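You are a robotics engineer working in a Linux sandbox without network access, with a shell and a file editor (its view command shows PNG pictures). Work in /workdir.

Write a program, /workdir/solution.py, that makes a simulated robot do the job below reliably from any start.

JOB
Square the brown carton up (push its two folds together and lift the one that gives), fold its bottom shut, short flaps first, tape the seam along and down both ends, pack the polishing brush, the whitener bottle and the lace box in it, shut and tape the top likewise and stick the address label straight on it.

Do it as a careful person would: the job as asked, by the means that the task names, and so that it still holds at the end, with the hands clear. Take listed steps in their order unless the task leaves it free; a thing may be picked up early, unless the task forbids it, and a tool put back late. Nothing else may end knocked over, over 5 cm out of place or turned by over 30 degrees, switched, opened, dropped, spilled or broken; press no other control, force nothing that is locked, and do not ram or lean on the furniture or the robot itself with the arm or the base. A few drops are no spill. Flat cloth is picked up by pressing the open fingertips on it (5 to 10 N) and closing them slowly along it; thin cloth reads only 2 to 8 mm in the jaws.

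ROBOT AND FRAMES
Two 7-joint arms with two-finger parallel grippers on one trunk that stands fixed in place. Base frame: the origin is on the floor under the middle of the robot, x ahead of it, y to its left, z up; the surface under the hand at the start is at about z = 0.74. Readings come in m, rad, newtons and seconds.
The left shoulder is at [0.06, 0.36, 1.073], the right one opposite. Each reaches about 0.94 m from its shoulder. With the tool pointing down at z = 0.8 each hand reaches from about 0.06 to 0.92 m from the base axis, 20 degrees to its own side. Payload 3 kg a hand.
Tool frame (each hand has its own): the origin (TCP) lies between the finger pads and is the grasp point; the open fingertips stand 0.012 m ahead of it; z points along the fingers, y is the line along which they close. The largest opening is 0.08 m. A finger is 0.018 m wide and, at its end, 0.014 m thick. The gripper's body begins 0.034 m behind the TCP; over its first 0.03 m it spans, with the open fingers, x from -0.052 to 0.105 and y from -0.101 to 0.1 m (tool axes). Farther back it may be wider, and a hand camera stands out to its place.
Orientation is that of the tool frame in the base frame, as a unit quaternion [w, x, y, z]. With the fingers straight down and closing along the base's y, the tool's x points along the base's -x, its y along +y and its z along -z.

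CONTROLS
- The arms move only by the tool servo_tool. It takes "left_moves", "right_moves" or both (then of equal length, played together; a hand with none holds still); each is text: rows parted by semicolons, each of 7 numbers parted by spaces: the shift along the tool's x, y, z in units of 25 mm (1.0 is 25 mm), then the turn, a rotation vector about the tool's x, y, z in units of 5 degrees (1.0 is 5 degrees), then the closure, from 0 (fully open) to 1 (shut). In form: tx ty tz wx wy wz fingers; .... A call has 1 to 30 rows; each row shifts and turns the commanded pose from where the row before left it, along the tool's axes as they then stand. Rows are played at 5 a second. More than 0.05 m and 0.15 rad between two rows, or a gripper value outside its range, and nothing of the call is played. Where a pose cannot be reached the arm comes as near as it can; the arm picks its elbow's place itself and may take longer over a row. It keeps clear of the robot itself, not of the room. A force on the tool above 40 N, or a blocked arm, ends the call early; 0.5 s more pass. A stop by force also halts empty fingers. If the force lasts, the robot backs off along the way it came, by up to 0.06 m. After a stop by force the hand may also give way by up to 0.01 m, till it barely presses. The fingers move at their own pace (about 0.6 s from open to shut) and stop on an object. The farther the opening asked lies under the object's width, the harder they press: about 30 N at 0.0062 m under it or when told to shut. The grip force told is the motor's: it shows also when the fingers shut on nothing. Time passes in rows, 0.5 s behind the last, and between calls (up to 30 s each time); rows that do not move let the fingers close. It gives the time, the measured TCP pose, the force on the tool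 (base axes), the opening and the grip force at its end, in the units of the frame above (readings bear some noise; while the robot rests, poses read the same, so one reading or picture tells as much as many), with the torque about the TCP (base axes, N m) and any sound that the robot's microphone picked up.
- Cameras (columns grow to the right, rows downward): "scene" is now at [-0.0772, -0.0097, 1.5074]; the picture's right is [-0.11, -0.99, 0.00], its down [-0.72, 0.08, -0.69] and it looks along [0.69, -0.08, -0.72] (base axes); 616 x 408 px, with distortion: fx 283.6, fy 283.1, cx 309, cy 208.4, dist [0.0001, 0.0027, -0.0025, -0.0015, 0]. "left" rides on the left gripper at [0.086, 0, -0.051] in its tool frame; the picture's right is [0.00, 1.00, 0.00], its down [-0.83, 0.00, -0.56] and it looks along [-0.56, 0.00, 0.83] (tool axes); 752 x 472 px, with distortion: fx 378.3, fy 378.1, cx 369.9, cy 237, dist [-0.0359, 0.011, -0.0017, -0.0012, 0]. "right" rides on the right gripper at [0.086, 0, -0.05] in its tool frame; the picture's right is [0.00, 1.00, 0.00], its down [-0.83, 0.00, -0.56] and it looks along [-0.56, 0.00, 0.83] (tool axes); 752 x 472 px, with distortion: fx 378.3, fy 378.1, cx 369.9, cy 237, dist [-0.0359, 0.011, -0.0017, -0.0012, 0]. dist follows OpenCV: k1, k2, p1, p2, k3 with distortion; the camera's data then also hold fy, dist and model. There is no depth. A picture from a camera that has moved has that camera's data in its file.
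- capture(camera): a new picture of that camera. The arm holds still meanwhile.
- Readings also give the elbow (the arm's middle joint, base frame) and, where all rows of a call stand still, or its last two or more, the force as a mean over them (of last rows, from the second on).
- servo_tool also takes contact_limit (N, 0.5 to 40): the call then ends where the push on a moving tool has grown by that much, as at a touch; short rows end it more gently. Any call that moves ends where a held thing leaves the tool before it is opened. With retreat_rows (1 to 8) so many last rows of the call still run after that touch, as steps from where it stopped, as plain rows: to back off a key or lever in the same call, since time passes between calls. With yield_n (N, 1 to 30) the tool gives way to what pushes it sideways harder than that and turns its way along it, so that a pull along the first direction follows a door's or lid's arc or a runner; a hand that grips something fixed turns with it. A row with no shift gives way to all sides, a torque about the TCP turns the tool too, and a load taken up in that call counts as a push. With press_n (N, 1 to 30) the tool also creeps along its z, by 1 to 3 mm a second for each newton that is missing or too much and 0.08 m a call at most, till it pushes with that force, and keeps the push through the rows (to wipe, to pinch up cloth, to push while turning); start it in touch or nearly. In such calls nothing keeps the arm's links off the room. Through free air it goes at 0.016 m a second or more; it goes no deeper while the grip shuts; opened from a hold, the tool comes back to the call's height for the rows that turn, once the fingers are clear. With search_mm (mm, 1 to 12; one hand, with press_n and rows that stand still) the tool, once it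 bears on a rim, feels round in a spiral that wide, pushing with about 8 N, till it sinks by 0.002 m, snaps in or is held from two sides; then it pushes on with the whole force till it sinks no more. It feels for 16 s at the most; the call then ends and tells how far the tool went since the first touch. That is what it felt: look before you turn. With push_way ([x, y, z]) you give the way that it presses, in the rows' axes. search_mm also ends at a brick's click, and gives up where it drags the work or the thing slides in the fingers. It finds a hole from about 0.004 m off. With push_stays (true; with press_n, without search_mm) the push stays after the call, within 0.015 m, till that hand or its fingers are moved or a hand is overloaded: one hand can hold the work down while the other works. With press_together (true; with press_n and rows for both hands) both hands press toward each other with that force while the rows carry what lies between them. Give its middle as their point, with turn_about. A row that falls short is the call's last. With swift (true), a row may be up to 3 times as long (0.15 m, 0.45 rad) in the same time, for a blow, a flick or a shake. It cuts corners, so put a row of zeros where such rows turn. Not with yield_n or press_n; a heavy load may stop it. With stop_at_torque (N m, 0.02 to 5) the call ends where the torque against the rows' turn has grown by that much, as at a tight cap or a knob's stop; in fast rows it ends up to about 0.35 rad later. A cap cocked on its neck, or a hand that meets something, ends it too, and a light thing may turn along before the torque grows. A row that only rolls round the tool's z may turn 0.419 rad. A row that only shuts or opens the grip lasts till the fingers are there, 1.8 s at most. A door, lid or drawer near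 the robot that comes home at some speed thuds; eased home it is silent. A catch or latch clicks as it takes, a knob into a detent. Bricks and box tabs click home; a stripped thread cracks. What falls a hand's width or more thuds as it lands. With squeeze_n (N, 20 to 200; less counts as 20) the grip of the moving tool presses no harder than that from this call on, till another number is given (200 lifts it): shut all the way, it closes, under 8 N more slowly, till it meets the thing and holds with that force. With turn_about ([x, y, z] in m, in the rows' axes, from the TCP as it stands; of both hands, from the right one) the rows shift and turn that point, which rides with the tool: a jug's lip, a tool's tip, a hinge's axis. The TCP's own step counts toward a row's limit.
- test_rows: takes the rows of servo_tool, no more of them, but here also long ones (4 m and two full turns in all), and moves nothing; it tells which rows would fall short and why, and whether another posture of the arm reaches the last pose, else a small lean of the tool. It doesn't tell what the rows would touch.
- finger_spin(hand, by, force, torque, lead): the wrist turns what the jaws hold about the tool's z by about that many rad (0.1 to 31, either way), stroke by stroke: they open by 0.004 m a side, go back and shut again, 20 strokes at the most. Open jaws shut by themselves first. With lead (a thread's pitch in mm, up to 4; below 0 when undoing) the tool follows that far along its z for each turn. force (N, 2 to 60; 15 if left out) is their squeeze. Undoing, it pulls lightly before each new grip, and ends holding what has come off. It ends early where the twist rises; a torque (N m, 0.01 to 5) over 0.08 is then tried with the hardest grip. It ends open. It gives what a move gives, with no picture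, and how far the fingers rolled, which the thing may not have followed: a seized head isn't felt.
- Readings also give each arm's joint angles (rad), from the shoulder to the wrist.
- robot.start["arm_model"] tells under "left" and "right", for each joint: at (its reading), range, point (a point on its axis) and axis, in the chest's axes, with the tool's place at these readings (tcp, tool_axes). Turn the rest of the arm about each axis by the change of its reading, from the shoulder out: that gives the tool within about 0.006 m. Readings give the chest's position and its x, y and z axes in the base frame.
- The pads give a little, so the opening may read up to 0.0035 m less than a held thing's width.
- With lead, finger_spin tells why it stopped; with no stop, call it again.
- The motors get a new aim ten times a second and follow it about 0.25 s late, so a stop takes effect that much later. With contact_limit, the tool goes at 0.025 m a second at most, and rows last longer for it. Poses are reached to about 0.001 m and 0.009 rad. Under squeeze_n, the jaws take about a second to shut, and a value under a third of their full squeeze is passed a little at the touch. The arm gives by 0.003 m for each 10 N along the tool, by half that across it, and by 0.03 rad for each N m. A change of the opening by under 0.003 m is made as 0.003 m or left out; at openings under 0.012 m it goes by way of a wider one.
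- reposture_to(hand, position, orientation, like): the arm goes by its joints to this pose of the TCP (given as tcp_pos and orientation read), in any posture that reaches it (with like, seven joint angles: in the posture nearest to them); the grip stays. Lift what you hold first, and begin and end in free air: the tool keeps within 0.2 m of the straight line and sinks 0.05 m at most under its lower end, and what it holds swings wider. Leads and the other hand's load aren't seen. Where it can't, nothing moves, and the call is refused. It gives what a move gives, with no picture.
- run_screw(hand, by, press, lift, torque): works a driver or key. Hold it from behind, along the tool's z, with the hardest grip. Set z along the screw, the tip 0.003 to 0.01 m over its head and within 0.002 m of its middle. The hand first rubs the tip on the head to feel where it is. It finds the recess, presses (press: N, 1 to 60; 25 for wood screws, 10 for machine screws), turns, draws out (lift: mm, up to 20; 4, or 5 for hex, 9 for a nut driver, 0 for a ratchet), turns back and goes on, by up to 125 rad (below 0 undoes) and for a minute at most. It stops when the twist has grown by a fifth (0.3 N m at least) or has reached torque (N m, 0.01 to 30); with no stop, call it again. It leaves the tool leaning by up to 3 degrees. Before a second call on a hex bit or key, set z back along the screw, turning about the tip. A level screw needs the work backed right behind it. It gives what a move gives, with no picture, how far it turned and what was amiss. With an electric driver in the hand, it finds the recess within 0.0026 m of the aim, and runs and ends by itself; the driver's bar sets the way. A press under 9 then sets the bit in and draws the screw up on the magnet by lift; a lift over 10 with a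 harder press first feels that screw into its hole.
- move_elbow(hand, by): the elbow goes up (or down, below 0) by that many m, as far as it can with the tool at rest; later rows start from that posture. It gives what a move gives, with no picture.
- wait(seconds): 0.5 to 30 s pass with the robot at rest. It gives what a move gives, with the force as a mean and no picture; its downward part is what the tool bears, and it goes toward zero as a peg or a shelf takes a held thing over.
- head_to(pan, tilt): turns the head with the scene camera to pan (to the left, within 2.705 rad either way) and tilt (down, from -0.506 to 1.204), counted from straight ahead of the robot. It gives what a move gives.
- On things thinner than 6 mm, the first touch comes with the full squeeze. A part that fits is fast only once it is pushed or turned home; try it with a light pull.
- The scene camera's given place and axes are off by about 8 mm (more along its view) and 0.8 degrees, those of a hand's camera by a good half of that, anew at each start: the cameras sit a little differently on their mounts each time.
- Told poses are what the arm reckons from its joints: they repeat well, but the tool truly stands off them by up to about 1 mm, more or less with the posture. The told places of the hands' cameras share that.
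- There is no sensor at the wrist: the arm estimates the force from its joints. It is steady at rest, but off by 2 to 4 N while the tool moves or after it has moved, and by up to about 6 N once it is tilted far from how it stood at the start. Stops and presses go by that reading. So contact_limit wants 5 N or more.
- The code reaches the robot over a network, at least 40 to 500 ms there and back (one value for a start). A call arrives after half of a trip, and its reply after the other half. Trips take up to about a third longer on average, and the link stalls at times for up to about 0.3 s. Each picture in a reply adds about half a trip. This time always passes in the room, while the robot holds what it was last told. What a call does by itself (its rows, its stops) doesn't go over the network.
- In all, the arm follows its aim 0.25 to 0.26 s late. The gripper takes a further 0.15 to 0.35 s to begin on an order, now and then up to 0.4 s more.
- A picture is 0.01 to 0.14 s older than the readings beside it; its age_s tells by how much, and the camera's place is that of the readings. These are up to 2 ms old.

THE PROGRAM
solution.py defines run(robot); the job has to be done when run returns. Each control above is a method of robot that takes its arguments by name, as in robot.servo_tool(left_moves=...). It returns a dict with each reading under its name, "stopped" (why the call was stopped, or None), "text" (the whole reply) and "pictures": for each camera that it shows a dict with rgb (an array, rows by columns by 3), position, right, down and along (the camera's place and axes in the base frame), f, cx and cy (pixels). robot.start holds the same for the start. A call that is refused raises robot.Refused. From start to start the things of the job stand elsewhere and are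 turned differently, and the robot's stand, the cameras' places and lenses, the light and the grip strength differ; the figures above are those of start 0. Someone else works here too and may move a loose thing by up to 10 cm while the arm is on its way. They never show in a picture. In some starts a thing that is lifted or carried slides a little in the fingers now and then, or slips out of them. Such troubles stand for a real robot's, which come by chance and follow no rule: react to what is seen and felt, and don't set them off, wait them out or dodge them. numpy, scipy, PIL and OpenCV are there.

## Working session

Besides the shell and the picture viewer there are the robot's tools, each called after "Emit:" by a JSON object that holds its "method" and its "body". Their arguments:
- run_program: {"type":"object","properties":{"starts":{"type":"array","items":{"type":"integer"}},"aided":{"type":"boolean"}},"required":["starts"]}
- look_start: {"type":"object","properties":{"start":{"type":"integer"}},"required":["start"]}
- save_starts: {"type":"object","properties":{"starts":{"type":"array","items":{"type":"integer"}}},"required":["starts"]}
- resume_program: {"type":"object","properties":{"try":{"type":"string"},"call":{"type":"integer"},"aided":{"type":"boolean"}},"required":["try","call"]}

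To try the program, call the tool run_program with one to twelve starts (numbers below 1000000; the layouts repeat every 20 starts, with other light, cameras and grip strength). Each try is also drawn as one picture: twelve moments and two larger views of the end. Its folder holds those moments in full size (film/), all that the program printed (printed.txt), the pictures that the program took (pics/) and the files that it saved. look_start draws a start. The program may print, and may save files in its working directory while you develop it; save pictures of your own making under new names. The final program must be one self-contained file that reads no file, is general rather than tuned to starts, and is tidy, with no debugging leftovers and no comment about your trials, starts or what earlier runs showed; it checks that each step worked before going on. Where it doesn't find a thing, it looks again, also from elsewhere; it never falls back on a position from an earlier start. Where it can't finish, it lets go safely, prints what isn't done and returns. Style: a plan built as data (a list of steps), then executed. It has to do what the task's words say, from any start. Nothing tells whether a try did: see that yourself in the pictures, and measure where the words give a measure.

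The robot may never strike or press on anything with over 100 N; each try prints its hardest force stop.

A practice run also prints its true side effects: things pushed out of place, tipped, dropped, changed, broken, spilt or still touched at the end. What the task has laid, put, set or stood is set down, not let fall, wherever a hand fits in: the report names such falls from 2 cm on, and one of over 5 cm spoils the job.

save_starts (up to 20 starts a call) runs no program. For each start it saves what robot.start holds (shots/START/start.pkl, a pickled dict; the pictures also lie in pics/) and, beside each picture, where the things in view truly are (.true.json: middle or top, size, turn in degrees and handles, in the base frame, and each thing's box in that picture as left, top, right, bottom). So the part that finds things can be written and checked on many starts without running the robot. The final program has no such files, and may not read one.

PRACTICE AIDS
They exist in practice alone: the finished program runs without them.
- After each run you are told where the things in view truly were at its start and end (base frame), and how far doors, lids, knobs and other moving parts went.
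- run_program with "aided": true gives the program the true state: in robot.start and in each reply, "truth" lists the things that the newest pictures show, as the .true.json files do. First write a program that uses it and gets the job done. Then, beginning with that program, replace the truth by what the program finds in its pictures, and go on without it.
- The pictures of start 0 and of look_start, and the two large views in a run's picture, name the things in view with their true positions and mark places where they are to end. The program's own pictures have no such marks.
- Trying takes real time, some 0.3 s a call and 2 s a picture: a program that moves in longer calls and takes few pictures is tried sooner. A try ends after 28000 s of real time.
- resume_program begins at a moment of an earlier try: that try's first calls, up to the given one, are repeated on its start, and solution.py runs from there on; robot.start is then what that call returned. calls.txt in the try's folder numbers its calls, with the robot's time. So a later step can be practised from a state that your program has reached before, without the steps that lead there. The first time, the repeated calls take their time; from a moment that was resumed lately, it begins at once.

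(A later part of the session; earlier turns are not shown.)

```bash
cd /workdir; cat parts/40_hands.py parts/44_views.py
```

```text
# ---------------------------------------------------------------- moving

class Hands:
    """Drives both arms and keeps track of what they were told."""

    def __init__(self, robot):
        self.robot = robot
        self.planner = Planner(robot.start)
        self.now = robot.start
        self.aim = {h: self.pose(h) for h in HANDS}
        self.load = {h: NO_LOAD for h in HANDS}

    def pose(self, hand):
        w, x, y, z = self.now[hand + "_orientation"]
        return Pose(np.array(self.now[hand + "_tcp_pos"]), Rotation.from_quat([x, y, z, w]).as_matrix(),
                    self.now[hand + "_finger_gap"])

    def posture(self, hand):
        return np.array(self.now[hand + "_joint angles"])

    def force(self, hand):
        return np.array(self.now[hand + "_contact_force"])

    def gap(self, hand):
        return self.now[hand + "_finger_gap"]

    def wait(self, seconds):
        self.now = self.robot.wait(seconds=seconds)

    def follow(self, tracks, step=0.04, swing=0.13, hold=0, **options):
        """Takes the hands through their poses together. Tells whether a touch ended it early."""
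        rows = {h: [self.aim[h]] for h in tracks}
        for goals in zip(*tracks.values()):
            legs = {h: (rows[h][-1], goal, Rotation.from_matrix(rows[h][-1].R.T @ goal.R).as_rotvec())
                    for h, goal in zip(tracks, goals)}
            count = max(math.ceil(max(np.linalg.norm(b.p - a.p) / step, np.linalg.norm(w) / swing, 0.5) - 1e-6)
                        for a, b, w in legs.values())
            for h, (a, b, w) in legs.items():
                rows[h] += [Pose(a.p + (b.p - a.p) * k, a.R @ Rotation.from_rotvec(w * k).as_matrix(), b.gap)
                            for k in np.arange(1, count + 1) / count]
        for h in rows:
            rows[h] += [rows[h][-1]] * hold
        for first in range(0, len(next(iter(rows.values()))) - 1, 30):
            part = {h: rows[h][first:first + 31] for h in rows}
            self.now = self.robot.servo_tool(**{h + "_moves": self.text(part[h]) for h in part}, **options)
            short = "out of reach" in self.now["text"]
            for h in part:
                free = short or self.now["stopped"] or "press_n" in options
                self.aim[h] = self.pose(h)._replace(gap=part[h][-1].gap) if free else part[h][-1]
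            if short:
                raise Trouble(next(line for line in self.now["text"].split("\n") if "out of reach" in line))
            if self.now["stopped"]:
                if "contact_limit" in options and "changed by" in self.now["stopped"]:
                    return True
                raise Trouble(self.now["stopped"])
        return False

    @staticmethod
    def text(poses):
        rows = []
        for a, b in zip(poses, poses[1:]):
            spin = Rotation.from_matrix(a.R.T @ b.R).as_rotvec(degrees=True) / 5
            closure = min(1.0, max(0.0, 1 - b.gap / OPEN))
            rows.append(" ".join(f"{v:.5f}" for v in (*(a.R.T @ (b.p - a.p) / 0.025), *spin, closure)))
        return ";".join(rows)

    def play(self, tracks, first, last=None, **options):
        return self.follow({h: poses[first:last] for h, poses in tracks.items()}, **options)

    def move(self, hand, *poses, **options):
        return self.follow({hand: poses}, **options)

    def shift(self, hand, by, gap=None, **options):
        return self.move(hand, shifted(self.aim[hand], by, gap), **options)

    def grip(self, gaps, hold=3, **options):
        self.follow({h: [self.aim[h]._replace(gap=gap)] for h, gap in gaps.items()}, hold=hold, **options)

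    def balls(self, hand, q):
        """Balls that cover an arm, its hand and its load in postures q (n x 7)."""
        arm = self.planner.arms[hand]
        _, _, p, R = arm.forward(q)
        own = hand_balls(p, R, np.full(len(q), max(self.gap(hand), self.aim[hand].gap)), self.load[hand])
        links = arm.balls(q)
        return own, (np.concatenate([links[0], own[0]], 1), np.concatenate([links[1], own[1]]))

    def all_balls(self):
        sets = [self.planner.arms["left"].bases]
        for h in HANDS:
            centres, radii = self.balls(h, self.posture(h)[None])[1]
            sets.append((centres[0], radii))
        return [np.concatenate(column) for column in zip(*sets)]

    def room(self, hand, q, other, blocks):
        own, whole = self.balls(hand, q)
        return np.minimum.reduce([clearance(*own, [TRUNK, *blocks]), self.planner.arms[hand].room(q, own, blocks),
                                  between(*whole, *self.balls(OTHER[hand], other[None])[1]) - 0.01])

    def route(self, hand, begin, end, other, blocks):
        """Postures to pass through so that the arm gets from begin to end clear of everything, or None."""
        arm, random = self.planner.arms[hand], self.planner.random
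        if np.abs(end - begin).max() < 0.02:
            return [end]
        needed = min(0.03, self.room(hand, np.array([begin, end]), other, blocks).min() - 0.004)
        if needed < -0.025:
            return None
        k = np.linspace(0, 1, 14)[:, None]

        def free(a, b):
            line = a[..., None, :] + (b - a)[..., None, :] * k
            return self.room(hand, line.reshape(-1, 7), other, blocks).reshape(-1, len(k)).min(1) > needed

        if free(begin, end)[0]:
            return [end]
        for spread in (0.3, 0.6, 0.9):
            vias = begin + (end - begin) * random.uniform(0.1, 0.9, (120, 1)) + random.normal(0, spread, (120, 7))
            vias = vias[arm.slack(vias) > 0.15]
            vias = vias[np.argsort(np.linalg.norm(vias - begin, axis=1) + np.linalg.norm(vias - end, axis=1))]
            vias = vias[self.room(hand, vias, other, blocks) > 0.04]
            vias = vias[free(begin, vias)] if len(vias) else vias
            vias = vias[free(vias, end)] if len(vias) else vias
            if len(vias):
                return [vias[0], end]
        return None

    def swing(self, hand, route, last=None):
        """Goes through the postures by the joints, in legs short enough to stay on the checked line."""
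        for end in route:
            begin = self.posture(hand)
            legs = math.ceil(np.abs((end - begin) * vec(1, 1, 1, 1, 0.7, 0.7, 0.4)).max() / 0.9 - 0.01 * (not last))
            for k in range(1, legs + 1):
                q = begin + (end - begin) * k / legs
                _, _, p, R = self.planner.arms[hand].forward(q[None])
                p, R = (last.p, last.R) if last and end is route[-1] and k == legs else (p[0], R[0])
                x, y, z, w = Rotation.from_matrix(R).as_quat()
                try:
                    self.now = self.robot.reposture_to(hand=hand, position=p.tolist(), orientation=[w, x, y, z],
                                                       like=q.tolist())
                except self.robot.Refused as refusal:
                    raise Trouble(f"the {hand} arm found no way: {refusal}") from None
                if self.now["stopped"]:
                    self.aim[hand] = self.pose(hand)._replace(gap=self.aim[hand].gap)
                    raise Trouble(self.now["stopped"])
                self.aim[hand] = Pose(p, R, self.aim[hand].gap)

    def parking(self, hand):
        """A posture high up on the arm's own side."""
        arm = self.planner.arms[hand]
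        p, R = vec(0.42, -arm.inward * 0.40, 1.2), tool_axes(-Z, -X)
        return arm.solve(vec(0, -0.2, 0, 2.0, 0, 1.2, 0)[None], p, R, 12)[0][0]

    def parked_balls(self, hand):
        return self.balls(hand, self.parking(hand)[None])[1]

    def take_up(self, choices, blocks, busy=None):
        """Brings the arms to the first postures of their choices; one without a choice parks, unless it is busy."""
        goals = [(h, choices[h].postures[0], choices[h].way.poses[0]) if h in choices else (h, self.parking(h), None)
                 for h in sorted(HANDS, key=lambda h: h in choices) if h != busy]
        blocks = [FLOOR, *blocks]
        parks = [(h, self.parking(h), None) for h in HANDS if h != busy]
        for before in ([], parks[:1], parks[1:], parks, parks[::-1]):
            for order in (goals, goals[::-1])[:len(goals)]:
                q, routes = {h: self.posture(h) for h in HANDS}, []
                for hand, end, last in before + order:
                    routes.append((hand, self.route(hand, q[hand], end, q[OTHER[hand]], blocks), last))
                    if routes[-1][1] is None:
                        break
                    q[hand] = end
                else:
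                    for hand, route, last in routes:
                        self.swing(hand, route, last)
                    return
        raise Trouble("the arms found no free way")

    def park(self, blocks, busy=None):
        self.take_up({}, blocks, busy)


# ---------------------------------------------------------------- pictures

class View:
    """An undistorted picture with its camera's place, the colours relative to the table's, and what the arms hide."""

    def __init__(self, picture, mount, balls):
        self.mount = mount
        self.told_place = np.array(picture["position"])
        self.told_axes = np.column_stack([picture[axis] for axis in ("right", "down", "along")])
        self.focus = vec(picture["f"], picture.get("fy", picture["f"]))
        self.centre = vec(picture["cx"], picture["cy"])
        K = np.array([[self.focus[0], 0, self.centre[0]], [0, self.focus[1], self.centre[1]], [0, 0, 1]])
        rgb = cv2.undistort(np.asarray(picture["rgb"], np.float32), K, np.array(picture.get("dist", np.zeros(5))))
        self.size = np.array(rgb.shape[1::-1])
        red, green, blue = np.moveaxis(np.log(cv2.GaussianBlur(rgb, (0, 0), 0.8) + 8), 2, 0)
        colour = np.dstack([green, red - green, blue - green])
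        self.rays = self.ray(np.dstack(np.meshgrid(*(np.arange(n) for n in self.size))))
        self.arm_depth = self.depth_of(*balls)
        wood = (np.abs(colour - vec(4.9, 0.1, -0.35)) < vec(1.1, 0.22, 0.26)).all(2) & (self.arm_depth > 2)
        self.colour = (colour - (np.median(colour[wood], 0) if wood.any() else 0)).astype(np.float32)
        redness = self.colour[..., 1] - 0.5 * self.colour[..., 2]
        self.tone = np.dstack([2 * np.exp(self.colour[..., 0] / 2), 2.5 * redness])
        self.card = np.interp(cv2.GaussianBlur(redness, (0, 0), 1.2), (-0.08, 0, 0.04, 0.1, 0.16), (-1, 0, 1, 1, -1))

    def camera(self):
        """The camera's place and axes, set right by what is known of its mount."""
        return (self.told_place + self.told_axes @ self.mount[:3],
                self.told_axes @ cv2.Rodrigues(self.mount[3:].copy())[0])

    def ray(self, pixels):
        flat = (pixels - self.centre) / self.focus
        rays = np.concatenate([flat, np.ones_like(flat[..., :1])], -1) @ self.camera()[1].T
        return rays / np.linalg.norm(rays, axis=-1, keepdims=True)

    def project(self, points):
        place, axes = self.camera()
        own = (points - place) @ axes
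        return own[..., :2] / np.maximum(own[..., 2:], 0.01) * self.focus + self.centre

    def on_level(self, rays, z):
        place = self.camera()[0]
        return place + rays * (z - place[2]) / np.minimum(rays[..., 2:], -1e-3)

    def depth_of(self, centres, radii):
        """For each pixel, how far away the nearest of the balls is."""
        offsets = centres - self.camera()[0]
        far = np.linalg.norm(offsets, axis=1)
        apart = far > radii + 0.035
        offsets, far, radii = offsets[apart], far[apart], radii[apart] + 0.004 + 0.012 * far[apart]
        hit = self.rays[2::4, 2::4] @ offsets.T > np.sqrt(far ** 2 - radii ** 2)
        return cv2.resize(np.where(hit, far - radii, 9).min(2, initial=9), self.size, interpolation=cv2.INTER_NEAREST)

    def sample(self, image, pixels):
        flat = pixels.reshape(len(pixels), -1, 2).astype(np.float32)
        values = cv2.remap(image.astype(np.float32, copy=False), flat, None, cv2.INTER_LINEAR)
        return values.reshape(pixels.shape[:-1] + image.shape[2:])

    def shows(self, points):
        """Whether points lie in the picture and in front of the arms."""
        depth = self.sample(cv2.erode(self.arm_depth, np.ones((3, 3))), self.project(points))
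        return depth > np.linalg.norm(points - self.camera()[0], axis=-1)


# ---------------------------------------------------------------- the loose things

Kind = namedtuple("Kind", "parts colour yaws")
Sighting = namedtuple("Sighting", "pose view outline match seen")


def prism(x, y, length, width, low, high, rounding=0.0):
    """The corners of an upright block or cylinder that stands on the table, in its thing's axes."""
    corners = [vec(x + np.sign(cos(a)) * (length / 2 - rounding), y + np.sign(sin(a)) * (width / 2 - rounding), 0)
               + rounding * heading(a) for a in (np.arange(7.5, 360, 15) if rounding else range(45, 360, 90))]
    return np.array([corner + (TABLE + z) * Z for corner in corners for z in (low, high)])


def white(light, red, blue):
    return (light > np.maximum(-0.35, cv2.dilate(light, np.ones((7, 7))) - 0.5)) & (blue > 0.11) & (abs(red + 0.11) < 0.14)


BRUSH, BOTTLE, BOX, LABEL = "polishing brush", "whitener bottle", "lace box", "address label"
GUN, LEAFLET = "tape gun", "leaflet"
GOODS = (BOX, BRUSH, BOTTLE)
KINDS = {
    BOX: Kind([prism(0, 0, 0.085, 0.048, 0.001, 0.03)],
              lambda light, red, blue: (red > 0.17) & (red - blue > 0.38), (-60, 0, 60)),
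    BRUSH: Kind([prism(0, 0, 0.118, 0.041, 0.021, 0.035, 0.011)],
                lambda light, red, blue: (red + 0.5 * blue > 0.085) & (red < 0.4) & (blue > -0.13) & (red > 0.02),
                (-60, 0, 60)),
    BOTTLE: Kind([prism(0, 0, 0.028, 0.028, 0.0555, 0.071, 0.014)], lambda light, red, blue: red < -0.3, (0,)),
    GUN: Kind([prism(0.036, 0.0095, 0.074, 0.074, 0.0535, 0.0545, 0.037),
               prism(-0.087, -0.017, 0.129, 0.02, 0.016, 0.044, 0.004)],
              lambda light, red, blue: (red > 0.36) & (blue > -0.12), range(0, 360, 60)),
    LABEL: Kind([prism(0, 0, 0.114, 0.076, 0.0745, 0.075)], white, (-30, 0, 30)),
    LEAFLET: Kind([np.array([(x, y, z) for y in (-0.21, 0.21) for x, z in ((0, TABLE), (0.1, 1.03))])], white, (0,)),
}


def posed(points, pose):
    """Points of a thing that stands at (x, y, yaw)."""
    return points @ turn(Z, pose[2]).T + vec(pose[0], pose[1], 0)


def hulls(view, kind, pose):
    flat = [view.project(posed(part, pose)) for part in kind.parts]
    return [points[cv2.convexHull(points.astype(np.float32), returnPoints=False)[:, 0]] for points in flat]


def misfit(view, kind, pose, outline):
    """How many pixels the outline lies outside of the thing, less an even spread that blur accounts for."""
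    distances = []
    for hull in hulls(view, kind, pose):
        sides = np.roll(hull, -1, 0) - hull
        normals = sides[:, ::-1] * (1, -1) / (np.linalg.norm(sides, axis=1, keepdims=True) + 1e-9)
        distances.append((outline @ normals.T - (hull * normals).sum(1)).max(1))
    distances = np.min(distances, 0)
    return distances - np.clip(np.average(distances, weights=1 / (1 + (distances / 2) ** 4)), -1.5, 1.5)


def shape_of(view, outlines):
    mask = np.zeros(view.arm_depth.shape, np.uint8)
    for outline in outlines:
        cv2.fillConvexPoly(mask, np.clip(outline, -5000, 5000).round().astype(np.int32), 1)
    return mask > 0


def sightings(view, kind, free):
    """Every patch of the kind's colour in the free part of a picture, with the pose that fits it, the best first."""
    inner = cv2.erode(free.astype(np.uint8), np.ones((5, 5)), borderValue=0)
    mask = cv2.morphologyEx((kind.colour(*np.moveaxis(view.colour, 2, 0)) & free).astype(np.uint8),
                            cv2.MORPH_CLOSE, np.ones((3, 3)))
    mask = cv2.morphologyEx(mask, cv2.MORPH_OPEN, np.ones((3, 3)))
    corners = np.concatenate(kind.parts)
    middle, reach = corners.mean(0), np.linalg.norm(np.ptp(corners, axis=0)[:2])
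    patches = [c[:, 0] for c in cv2.findContours(mask, cv2.RETR_EXTERNAL, cv2.CHAIN_APPROX_NONE)[0] if len(c) > 14]
    places = np.array([view.on_level(view.ray(patch.mean(0)), middle[2]) for patch in patches])
    found = []
    for patch, place in zip(patches, places):
        group = [patch] if len(kind.parts) == 1 else [
            p for p, other in zip(patches, places) if np.linalg.norm(other - place) < 0.7 * reach]
        outline = np.concatenate(group)
        spread = view.on_level(view.ray(outline), middle[2])
        outline = outline[inner[outline[:, 1], outline[:, 0]] > 0].astype(float)
        if len(outline) < 12 or not 0.4 < np.linalg.norm(np.ptp(spread, axis=0)) / reach < 2.6:
            continue
        outline = outline[::1 + len(outline) // 90]
        fits = [least_squares(lambda pose: misfit(view, kind, pose, outline),
                              [*(spread.mean(0) - turn(Z, yaw) @ middle)[:2], yaw], x_scale=(0.01, 0.01, 10),
                              loss="soft_l1", max_nfev=12) for yaw in kind.yaws]
        pose = least_squares(lambda pose: misfit(view, kind, pose, outline), min(fits, key=lambda f: f.cost).x,
                             x_scale=(0.01, 0.01, 10), loss="cauchy", max_nfev=20).x
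        pose[2] = wrap(pose[2])
        shapes = hulls(view, kind, pose)
        model, filled = shape_of(view, shapes) & free, cv2.fillPoly(np.zeros_like(mask), group, 1) > 0
        found.append(Sighting(pose, view, outline, (model & filled).sum() / (model | filled).sum(),
                              model.sum() / (1 + sum(cv2.contourArea(shape.astype(np.float32)) for shape in shapes))))
    return sorted(found, key=lambda s: -s.match * min(1, s.seen + 0.2))


def table_top(view):
    """The table, from where its wood begins ahead of the robot and ends to the right."""
    xs, ys = np.arange(0.1, 1.3, 0.004), np.arange(0.3, -1.4, -0.01)
    grid = np.stack(np.broadcast_arrays(xs[:, None], ys, TABLE), -1)
    light, red, blue = np.moveaxis(view.sample(view.colour, view.project(grid)), 2, 0)
    shown = view.shows(grid)
    wood = (light > -0.45) & (np.abs(red) < 0.12) & (np.abs(blue) < 0.1) & shown
    ahead = ys > -0.45
    rows = np.flatnonzero(wood[:, ahead].sum(1) > 0.5 * np.maximum(shown[:, ahead].sum(1), 20))
    if not len(rows):
        raise Trouble("the table is not to be seen")
    front = xs[rows[0]]
    deep = (xs > front + 0.25) & (xs < front + 0.6)
    right = ys[np.flatnonzero(wood[deep].sum(0) > 0.3 * np.maximum(shown[deep].sum(0), 10))[-1]]
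    return upright_block((front + 0.34, right + 1.0), 0, 0.68, 2.0, TABLE - 0.04, TABLE)


def calibrate(seen, mounts):
    """Adjusts the cameras' mounts so that all sightings of each thing agree. Gives the things' poses."""
    names = list(seen)
    spread = np.concatenate([np.repeat((0.006, 0.01) if camera == "scene" else (0.003, 0.005), 3) for camera in mounts])

    def residuals(numbers):
        for mount, values in zip(mounts.values(), numbers[:18].reshape(3, 6)):
            mount[:] = values
        misses = [misfit(s.view, KINDS[name], pose, s.outline) for name, pose in zip(names, numbers[18:].reshape(-1, 3))
                  for s in seen[name]]
        return np.concatenate([numbers[:18] / spread]
                              + [np.sign(m) * np.sqrt(np.log1p(m ** 2) * 20 / len(m)) for m in misses])

    numbers = np.concatenate([np.zeros(18)] + [np.median([s.pose for s in seen[name]], 0) for name in names])
    scale = np.concatenate([spread, np.tile((0.005, 0.005, 3), len(names))])
    numbers = least_squares(residuals, numbers, x_scale=scale, max_nfev=40, ftol=1e-4).x
    residuals(numbers)
    return dict(zip(names, numbers[18:].reshape(-1, 3)))
```

```bash
cd /workdir; cat parts/46_carton.py parts/50_ways.py
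```

```text
# ---------------------------------------------------------------- the carton

LENGTH, WIDTH, HEIGHT = 0.24, 0.17, 0.101
CARD, FLAP = 0.0035, 0.085
LYING, BOTTOM_UP, UPRIGHT = "lying", "bottom up", "upright"
SHUT = (90, 90, 90, 90)
RIM = {BOTTOM_UP: 0.927, UPRIGHT: 0.8445}


def face_shares(firsts, seconds):
    """Weights that turn a panel's four corners into a grid of points on it."""
    return np.array([((1 - a) * (1 - b), a * (1 - b), a * b, (1 - a) * b) for a in firsts for b in seconds])


class Carton(namedtuple("Carton", "stance x y yaw shear flaps", defaults=(90, (0, 0, 0, 0)))):
    """The carton's middle, the heading of its length, the angle between its walls and those of its upper flaps.

    Walls and flaps are counted from the front one, which lies on the side away from `across`.
    """

    @property
    def along(self):
        return heading(self.yaw)

    @property
    def across(self):
        return heading(self.yaw + 90)

    @property
    def middle(self):
        return vec(self.x, self.y, 0)

    def at(self, along, across, up):
        """A point measured from the middle of the standing carton's rim."""
        return self.middle + along * self.along + across * self.across + (RIM[self.stance] + up) * Z

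    def frame(self):
        """The middle of the tube and its axes, the last of which runs through it."""
        if self.stance == LYING:
            return (self.middle + (TABLE + CARD + WIDTH * sin(self.shear) / 2) * Z,
                    np.column_stack([self.along, Z, -self.across]))
        return self.at(0, 0, -HEIGHT / 2), np.column_stack([self.along, self.across, Z])

    def panels(self):
        """The outer faces of the walls, the upper flaps and, while they are open, the lower flaps."""
        long, short = LENGTH * X, WIDTH * heading(self.shear)
        corners = np.array([0 * X, long, long + short, short]) - (long + short) / 2
        walls, upper, lower = [], [], []
        for k, angle in enumerate(self.flaps):
            a, b = corners[k], corners[(k + 1) % 4]
            run = unit(b - a)
            out, half = cross(run, Z), (HEIGHT / 2 - CARD * (k % 2)) * Z
            walls.append(np.array([a - half, b - half, b + half, a + half]) + CARD * out)
            for flaps, way, fold in ((upper, 1, angle), (lower, -1, 0)):
                hinge = np.array([a + 0.002 * run, b - 0.002 * run]) + way * half
                hinge += CARD * (out * cos(fold) + way * Z * sin(fold))
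                flaps.append(np.vstack([hinge, hinge[::-1] + FLAP * (way * Z * cos(fold) - out * sin(fold))]))
        middle, axes = self.frame()
        return np.array(walls + upper + lower * (self.stance != UPRIGHT)) @ axes.T + middle

    def block(self):
        middle, axes = self.frame()
        own = ((self.panels() - middle) @ axes).reshape(-1, 3)
        return Block(middle + axes @ (own.min(0) + own.max(0)) / 2, axes, np.ptp(own, axis=0) / 2)

    def body(self):
        """The block of the standing carton without its upper flaps and its rim."""
        block = self._replace(flaps=SHUT).block()
        return block._replace(centre=block.centre - 0.012 * Z)

    def overhang(self, edge):
        return edge - self.panels()[..., 0].min()

    def points(self):
        return (face_shares(np.linspace(0, 1, 9), (0, 0.5, 1)) @ self.panels()).reshape(-1, 3)

    def room(self, blocks):
        """How far the carton keeps from the blocks."""
        return clearance(self.points(), 0.0, blocks)

    def numbers(self):
        return vec(self.x, self.y, self.yaw, self.shear, *self.flaps)

    def with_numbers(self, numbers):
        return Carton(self.stance, *numbers[:4], tuple(numbers[4:]))


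def edge_pieces(view, carton):
    """The visible pieces of the carton's edges, as a function that gives five points of each for any such carton."""
    panels = carton.panels()
    picks = []
    for p, flat in enumerate(view.project(panels)):
        for k in range(4):
            hinge = k % 2 == 0 if p < 4 else k == 0
            if not hinge or (4 <= p < 8 and carton.flaps[p - 4] > 40) or (p < 4 and k == 0 and carton.stance == UPRIGHT):
                count = round(np.linalg.norm(flat[k] - flat[(k + 1) % 4]) / 16)
                picks += [(p, k, (n + np.linspace(0.1, 0.9, 5)) / count) for n in range(count)]
    p, k, share = (np.array(column) for column in zip(*picks))

    def points(panels):
        return panels[p, k][:, None] + share[..., None] * (panels[p, (k + 1) % 4] - panels[p, k])[:, None]

    marks, eye = points(panels), view.camera()[0]
    visible = view.shows(marks).all(1)
    sight = (eye - marks) / np.linalg.norm(eye - marks, axis=2, keepdims=True)
    for a, b, _, d in panels:
        inverse = np.linalg.inv(np.column_stack([b - a, d - a, unit(cross(b - a, d - a))]))
        own, way = (marks - a) @ inverse.T, sight @ inverse.T
        far = -own[..., 2] / (way[..., 2] + 1e-9)
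        hit = own[..., :2] + far[..., None] * way[..., :2]
        visible &= ((far > 0.002) & (np.abs(hit - 0.5) < 0.495).all(2)).sum(1) < 2
    p, k, share = p[visible], k[visible], share[visible]
    return (lambda other: points(other.panels())), p


def normals_of(pixels):
    run = pixels[..., -1, :] - pixels[..., 0, :]
    return run[..., ::-1] * (1, -1) / (np.linalg.norm(run, axis=-1, keepdims=True) + 1e-9)


def edge_strength(view, pixels, normals):
    """From 0 to 1, how much of an edge the picture shows along each piece."""
    step = view.sample(view.tone, pixels + normals[..., None, :]) - view.sample(view.tone, pixels - normals[..., None, :])
    mean = np.linalg.norm(step.mean(-2), axis=-1)
    return mean / (mean + 0.08)


def carton_scores(view, carton, shifts):
    """How well the picture's edges and colours bear out the carton, for each of some shifts."""
    marks = edge_pieces(view, carton)[0](carton)[:, ::2]
    faces = (face_shares((0.08, 0.5, 0.92), (0.15, 0.85)) @ carton.panels()).reshape(-1, 3)
    faces = faces[view.shows(faces)]
    if min(len(marks), len(faces)) < 8:
        return np.zeros(len(shifts))
    pixels = view.project(marks + shifts[:, None, None])
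    return (np.minimum(edge_strength(view, pixels, normals_of(pixels)) / 0.62, 1).mean(1)
            + 0.6 * view.sample(view.card, view.project(faces + shifts[:, None])).mean(1)) / 1.6


def search_carton(view, guesses, reach):
    """The few best of the guesses, each shifted by up to a reach to where it fits the picture best."""
    steps = np.arange(-reach, reach + 0.001, 0.005)
    shifts = np.array([(x, y, 0) for x in steps for y in steps])
    rated = []
    for guess in guesses:
        scores = carton_scores(view, guess, shifts)
        x, y, _ = shifts[scores.argmax()]
        rated.append((scores.max(), guess._replace(x=guess.x + x, y=guess.y + y)))
    return [guess for _, guess in sorted(rated, key=lambda pair: -pair[0])[:4]]


def refine_carton(view, carton):
    """Draws the carton's edges onto the picture's. Gives the carton and how well it then fits."""
    prior = carton.numbers()
    spread = vec(0.02, 0.02, 5, 0.3 if carton.shear < 4 else 5, *[0.3 if carton.stance == LYING else 4] * 4)
    for reach in (4, 2.5, 2):
        points, _ = edge_pieces(view, carton)
        pixels = view.project(points(carton))
        normals = normals_of(pixels)
        offsets = np.arange(-reach, reach + 0.1, 0.25)
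        profile = edge_strength(view, pixels + offsets[:, None, None, None] * normals[:, None], normals)
        best = (profile / (1 - profile) * np.exp(-0.5 * (offsets[:, None] / reach) ** 2)).argmax(0)
        weight = profile[best, np.arange(len(best))] * (best > 0) * (best < len(offsets) - 1)
        found = (pixels[:, 2] * normals).sum(1) + offsets[best]

        def residuals(numbers):
            miss = (view.project(points(carton.with_numbers(numbers))[:, 2]) * normals).sum(1) - found
            return np.concatenate([2 * weight * np.sign(miss) * np.sqrt(np.log1p(miss ** 2)), (numbers - prior) / spread])

        carton = carton.with_numbers(least_squares(residuals, carton.numbers(), x_scale=spread, max_nfev=8).x)
    return carton, carton_scores(view, carton, np.zeros((1, 3)))[0]

# ---------------------------------------------------------------- ways to set the carton up

def shut_tips(point, normal, R):
    """The pose in which the shut fingertips touch a surface at a point."""
    own = np.abs(normal @ R)
    return placed(point + normal * (0.009 * own[0] + 0.014 * own[1]), R, TIP * Z, 0.0)


def with_hover(poses, height, gap=None):
    """The poses, begun and ended from above."""
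    return [shifted(poses[0], height * Z, gap), *poses, shifted(poses[-1], height * Z, gap)]


def glide(first, last, steps):
    """Cartons evenly spaced from after the first up to the last."""
    return [first.with_numbers(first.numbers() + (last.numbers() - first.numbers()) * k / steps)
            for k in range(1, steps + 1)]


def dragging_ways(path, hand):
    """The shut fingers press on the flat carton and draw it along."""
    end = -1 if hand == "left" else 1
    ways = []
    for yaw, nearer in itertools.product((0, 45, -45, 90, -90), (0, 0.07)):
        spots = [c.middle + end * (0.14 - 0.0005 * abs(yaw)) * c.along - nearer * c.across for c in path]
        poses = [placed(spot + (TABLE + 0.008 + 0.002 * end) * Z, tool_axes(-Z, -end * heading(c.yaw + yaw)), TIP * Z, 0.0)
                 for spot, c in zip(spots, path)]
        ways.append(Way(with_hover(poses, 0.08), cost=0.003 * abs(yaw) + 2 * nearer))
    return ways


def opening_ways(carton, hand):
    """The fingertips' edges push the two folds together; the right one follows its fold up and back."""
    outward, lean = (-carton.along, 6) if hand == "left" else (carton.along, 8)
    R = tool_axes(leaning(outward, lean), -carton.along)
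    poses = []
    for shear, apart in ((2, 0.019), (2, 0), *((a, 0) for a in (5, 8, 14, 21, 30, 40, 50, 60, 70, 80, 89, 75, 60, 45, 35, 25)),
                         (25, 0.012)):
        squeeze = np.interp(shear, (2, 10, 30), (0.007, 0.005, 0.001)) - apart
        fold = np.interp(shear, (2, 90), (0, 0.02)) - (LENGTH + WIDTH) / 2
        if hand == "left":
            stop = max(CARD * sin(shear), (CARD - 0.0612 * cos(shear)) / sin(shear) + 0.0368)
            along, up = fold - stop + squeeze, 0.003
        else:
            along, up = fold + LENGTH + WIDTH * cos(shear) - squeeze, 0.003 + WIDTH * sin(shear)
        edge = vec(-0.009 if hand == "left" else 0.009, 0, TIP)
        poses.append(placed(carton.middle + along * carton.along + (TABLE + up) * Z, R, edge, 0.0))
    return [Way(with_hover(poses, 0.11))]


def standing_ways(carton, goal):
    """One finger hooks under the upper layer's near flap; the hand tips the tube up, pinches it and sets it down."""
    span = HEIGHT + 2 * FLAP
    pivot = carton.middle + carton.across * span / 2 + TABLE * Z
    lip = -carton.across * span + (CARD + WIDTH * sin(carton.shear)) * Z
    drag = goal.at(0, WIDTH * sin(goal.shear) / 2, FLAP) - (pivot + turn(-carton.along, 90) @ lip)
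    ways = []
    for camera, pitch, skew, along in itertools.product((1, -1), (40, 50), (-15, 0, 30), (0, 0.05)):
        def hold(angle, gap, by=0.0 * Z):
            R = tool_axes(leaning(-carton.across, 90 - max(angle, pitch)), -camera * carton.along) @ turn(Y, skew)
            point = pivot + turn(-carton.along, angle) @ lip + along * carton.along + by
            return placed(point, R, vec(0, -camera * gap / 2, -0.013 + 0.0002 * abs(skew)), gap)

        poses = [hold(0, 0.05, by) for by in (0.1 * Z - 0.05 * carton.across, -0.01 * Z - 0.035 * carton.across, -0.01 * Z)]
        poses += [hold(angle, 0.05) for angle in (0, 10, 20, 28, 35)]
        poses += [hold(35, gap) for gap in (0.04, 0.03, 0.02, 0.01, 0)]
        poses += [hold(35 + 55 * k, 0, k * (drag + 0.008 * Z)) for k in np.linspace(0, 1, 7)[1:]]
        poses += [hold(90, 0, drag)]
        poses += [poses[-1]._replace(gap=0.04), shifted(poses[-1], 0.08 * Z, 0.04)]
        ways.append(Way(poses, cost=0.01 * (pitch - 40) + 0.003 * abs(skew) + 2 * along))
    return ways


def pinching_ways(path, lifts, hand):
    """The hand pinches a short flap of the standing carton and goes along with it through a path."""
    ways = []
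    for end in (1, -1):
        for camera in (1, -1):
            poses = []
            for carton, lift in zip(path, lifts):
                run = heading(carton.yaw + carton.shear)
                point = carton.at(end * LENGTH / 2, 0, 0.06 + lift) + end * cross(run, Z) * CARD / 2
                poses.append(Pose(point, tool_axes(-Z, camera * run), 0.0))
            poses = [poses[0]._replace(gap=0.045), *poses, poses[-1]._replace(gap=0.045)]
            ways.append(Way(with_hover(poses, 0.07), end if hand == "left" else -end))
    return ways


# ---------------------------------------------------------------- ways to shut and tape it

def short_flap_ways(carton, hand):
    """The open hand's inner finger folds a short flap in and down, then creases it against its wall."""
    line = [(-0.025, 0.125), (-0.025, 0.065), (-0.01, 0.065), (0.015, 0.055), (0.03, 0.04), (0.04, 0.02), (0.042, 0),
            (0.042, -0.038), (0.026, -0.038), (0.042, -0.038), (0.042, 0.02), (0.03, 0.125)]
    ways = []
    for end in (1, -1):
        out = end * carton.along
        for side in (1, -1):
            R = tool_axes(-Z, side * carton.across * cos(20) + out * sin(20))
            inner = vec(0, -0.047 * np.sign(R[:, 1] @ out), TIP)
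            poses = [placed(carton.at(end * (LENGTH / 2 - d), 0, z - 0.004), R, inner, OPEN) for d, z in line]
            ways.append(Way(poses, end if hand == "left" else -end))
    return ways


def long_flap_ways(carton, hand):
    """The shut fingers push a long flap over from outside, press it and lift off."""
    line = [(0, 0.125, 0.03), (0, 0.066, 0.03), (0, 0.066, 0.004), (15, 0.066, 0), (35, 0.06, 0), (60, 0.052, 0),
            (78, 0.045, 0), (92, 0.042, 0), (50, 0.052, 0.004), (25, 0.08, 0.02), (0, 0.125, 0.03)]
    ways = []
    for side in (1, -1):
        out = side * carton.across
        holds = [(tool_axes(leaning(out, lean), turn(Z, yaw) @ out), 0.004 * abs(lean - 20) + 0.003 * abs(yaw))
                 for lean in (0, 15, 30, 45) for yaw in (-30, 0, 30)]
        for end in (1, -1):
            for skew in (0, 30, 60):
                towards = end * carton.along * cos(skew) + out * sin(skew)
                holds.append((tool_axes(leaning(towards, 24), towards), 0.15))
        for R, cost in holds:
            poses = []
            for angle, radius, off in line:
                normal = out * cos(angle) + Z * sin(angle)
                point = carton.at(0, side * WIDTH / 2, 0) + radius * (Z * cos(angle) - out * sin(angle))
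                poses.append(shut_tips(point + normal * (CARD + off), normal, R))
            ways.append(Way(poses, side if hand == "left" else -side, cost))
    return ways


Grip = namedtuple("Grip", "point axes")
ROLLER, ROLLER_RADIUS = vec(0.142, -0.0495, 0.77), 0.012
GUN_GRIPS = [Grip(vec(-0.046, -0.017, 0.77), tool_axes(leaning(-X, tilt), camera * X))
             for camera, tilt in ((-1, 0), (1, 0), (1, 25))]
HANDOVER, RESUME = 5, 8


def carried(grip, balls):
    """A thing's balls in the axes of the tool that holds it."""
    return np.array([(centre - grip.point) @ grip.axes for centre, _ in balls]), np.array([r for _, r in balls])


def gun_load(grip):
    level = ROLLER[2] * Z
    balls = [(level + vec(0.036, 0.01, 0) + 0.028 * heading(a), 0.031) for a in range(0, 360, 60)]
    balls += [(ROLLER + z * Z, 0.013) for z in (-0.015, 0.015)] + [(level + vec(0.105, -0.028, 0), 0.026)]
    return carried(grip, balls + [(level + vec(x, -0.017, 0), 0.018) for x in (-0.08, -0.11, -0.138)])


def fetching_ways(pose, grip):
    """The hand comes down on a thing that stands at a pose."""
    hold = Pose(posed(grip.point, pose), turn(Z, pose[2]) @ grip.axes, 0.06)
    return [Way([shifted(hold, 0.11 * Z), hold], note=grip)]


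def tape_ways(carton, grip):
    """The gun's roller runs up one end wall, along the seam and down the other end wall."""
    end, r = LENGTH / 2 + CARD, ROLLER_RADIUS
    wall, top = end + r - 0.013, r - 0.009
    ways = []
    for way in (1, -1):
        travel = way * carton.along
        for first, last, cost in ((-10, 51, 0), (3, 46, 0.1)):
            line = [(-end - 0.05, 0.04, first), (-end - 0.03, -0.062, first), (-wall, -0.062, first),
                    (-wall, -0.004, first), (-end + 0.003, top, first / 2), (-0.06, top, 8), (-0.02, top, 16),
                    (0.02, top, 24), (0.06, top, 33), (end - 0.003, top, 46), (wall, -0.004, last), (wall, -0.064, last),
                    (end + 0.03, -0.06, last), (end + 0.07, 0.06, 35)]
            poses = []
            for along, up, lean in line:
                x, y = leaning(travel, lean), leaning(travel, 90 + lean)
                axes = np.column_stack([x, y, cross(x, y)])
                roller = carton.at(way * along, 0, 0.0015 + up)
                poses.append(Pose(roller + axes @ (grip.point - ROLLER), axes @ grip.axes, 0.0))
            ways.append(Way(poses, way, cost, grip))
    return ways


def holding_ways(carton, way):
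    """Both fingertips press the long flaps down at the seam's far end, one on either side of it."""
    ways = []
    for yaw, lean, camera in itertools.product((0, 25, -25, 48, -48), (0, 25, 45), (1, -1)):
        towards = way * heading(carton.yaw + yaw)
        gap = min(OPEN, 0.07 / cos(yaw) - 0.014)
        pose = placed(carton.at(way * (0.1 - gap / 2 * abs(sin(yaw))), 0, 0.0015),
                      tool_axes(leaning(towards, lean), camera * towards), vec(-camera * 0.009 * bool(lean), 0, TIP), gap)
        ways.append(Way([shifted(pose, 0.09 * Z), pose], cost=0.002 * abs(yaw)))
    return ways


def steadying_ways(carton, way):
    """The shut fingers press on the top, behind the gun or beside its track."""
    ways = []
    for along, across in ((-0.1, 0.06), (-0.1, -0.06), (-0.04, 0.06), (0.03, -0.072), (0.105, -0.072)):
        for azimuth, (lean, camera) in itertools.product(range(0, 360, 45), ((20, 0), (20, 90), (45, 180))):
            R = tool_axes(leaning(heading(azimuth), lean), heading(azimuth + camera))
            pose = shut_tips(carton.at(way * along, way * across, 0.0015), Z, R)
            ways.append(Way([shifted(pose, 0.05 * Z), pose]))
    return ways


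def turning_ways(carton, place, hand):
    """The hands' spread fingertips press on opposite walls, lift the carton to a place and roll it over there."""
    wall = round(((90 if hand == "left" else -90) - place.yaw) / 90)
    half = (WIDTH if wall % 2 else LENGTH) / 2 + CARD
    before, after = RIM[BOTTOM_UP] - 0.075, RIM[UPRIGHT] - HEIGHT + 0.075
    ways = []
    for sense, first, last, level in itertools.product((1, -1), (58, 35), (42, 28), (50, 90, 130)):
        def clamp(at, roll, lean, z, off=-0.004):
            out = heading(at.yaw + 90 * wall)
            R = turn(out, roll * (sense if hand == "left" else -sense)) @ tool_axes(leaning(out, 90 - lean), Z)
            return placed(at.middle + (half + off) * out + z * Z, R, vec(0.009 * np.clip(lean / 8, -1, 1), 0, TIP), 0.06)

        poses = [clamp(carton, 0, first, before + up, off) for up, off in ((0.11, 0.03), (0, 0.02), (0, -0.004), (0.02, -0.004))]
        poses += [clamp(at, 0, lean, z) for at, lean, z in zip(
            glide(carton, place, 3), np.linspace(first, 35, 4)[1:], (before + 0.03, before + 0.05, 0.95))]
        poses += [clamp(place, roll, np.interp(roll, (0, level - 40, level + 40, 180), (35, 25, -25, -last)), 0.95)
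                  for roll in range(20, 181, 20)]
        poses += [clamp(place, 180, -last, after + up, off)
                  for up, off in ((0.02, -0.004), (-0.001, -0.004), (0, 0.015), (0.12, 0.05))]
        ways.append(Way(poses, sense, 0.003 * abs(level - 90) / 2))
    return ways
```

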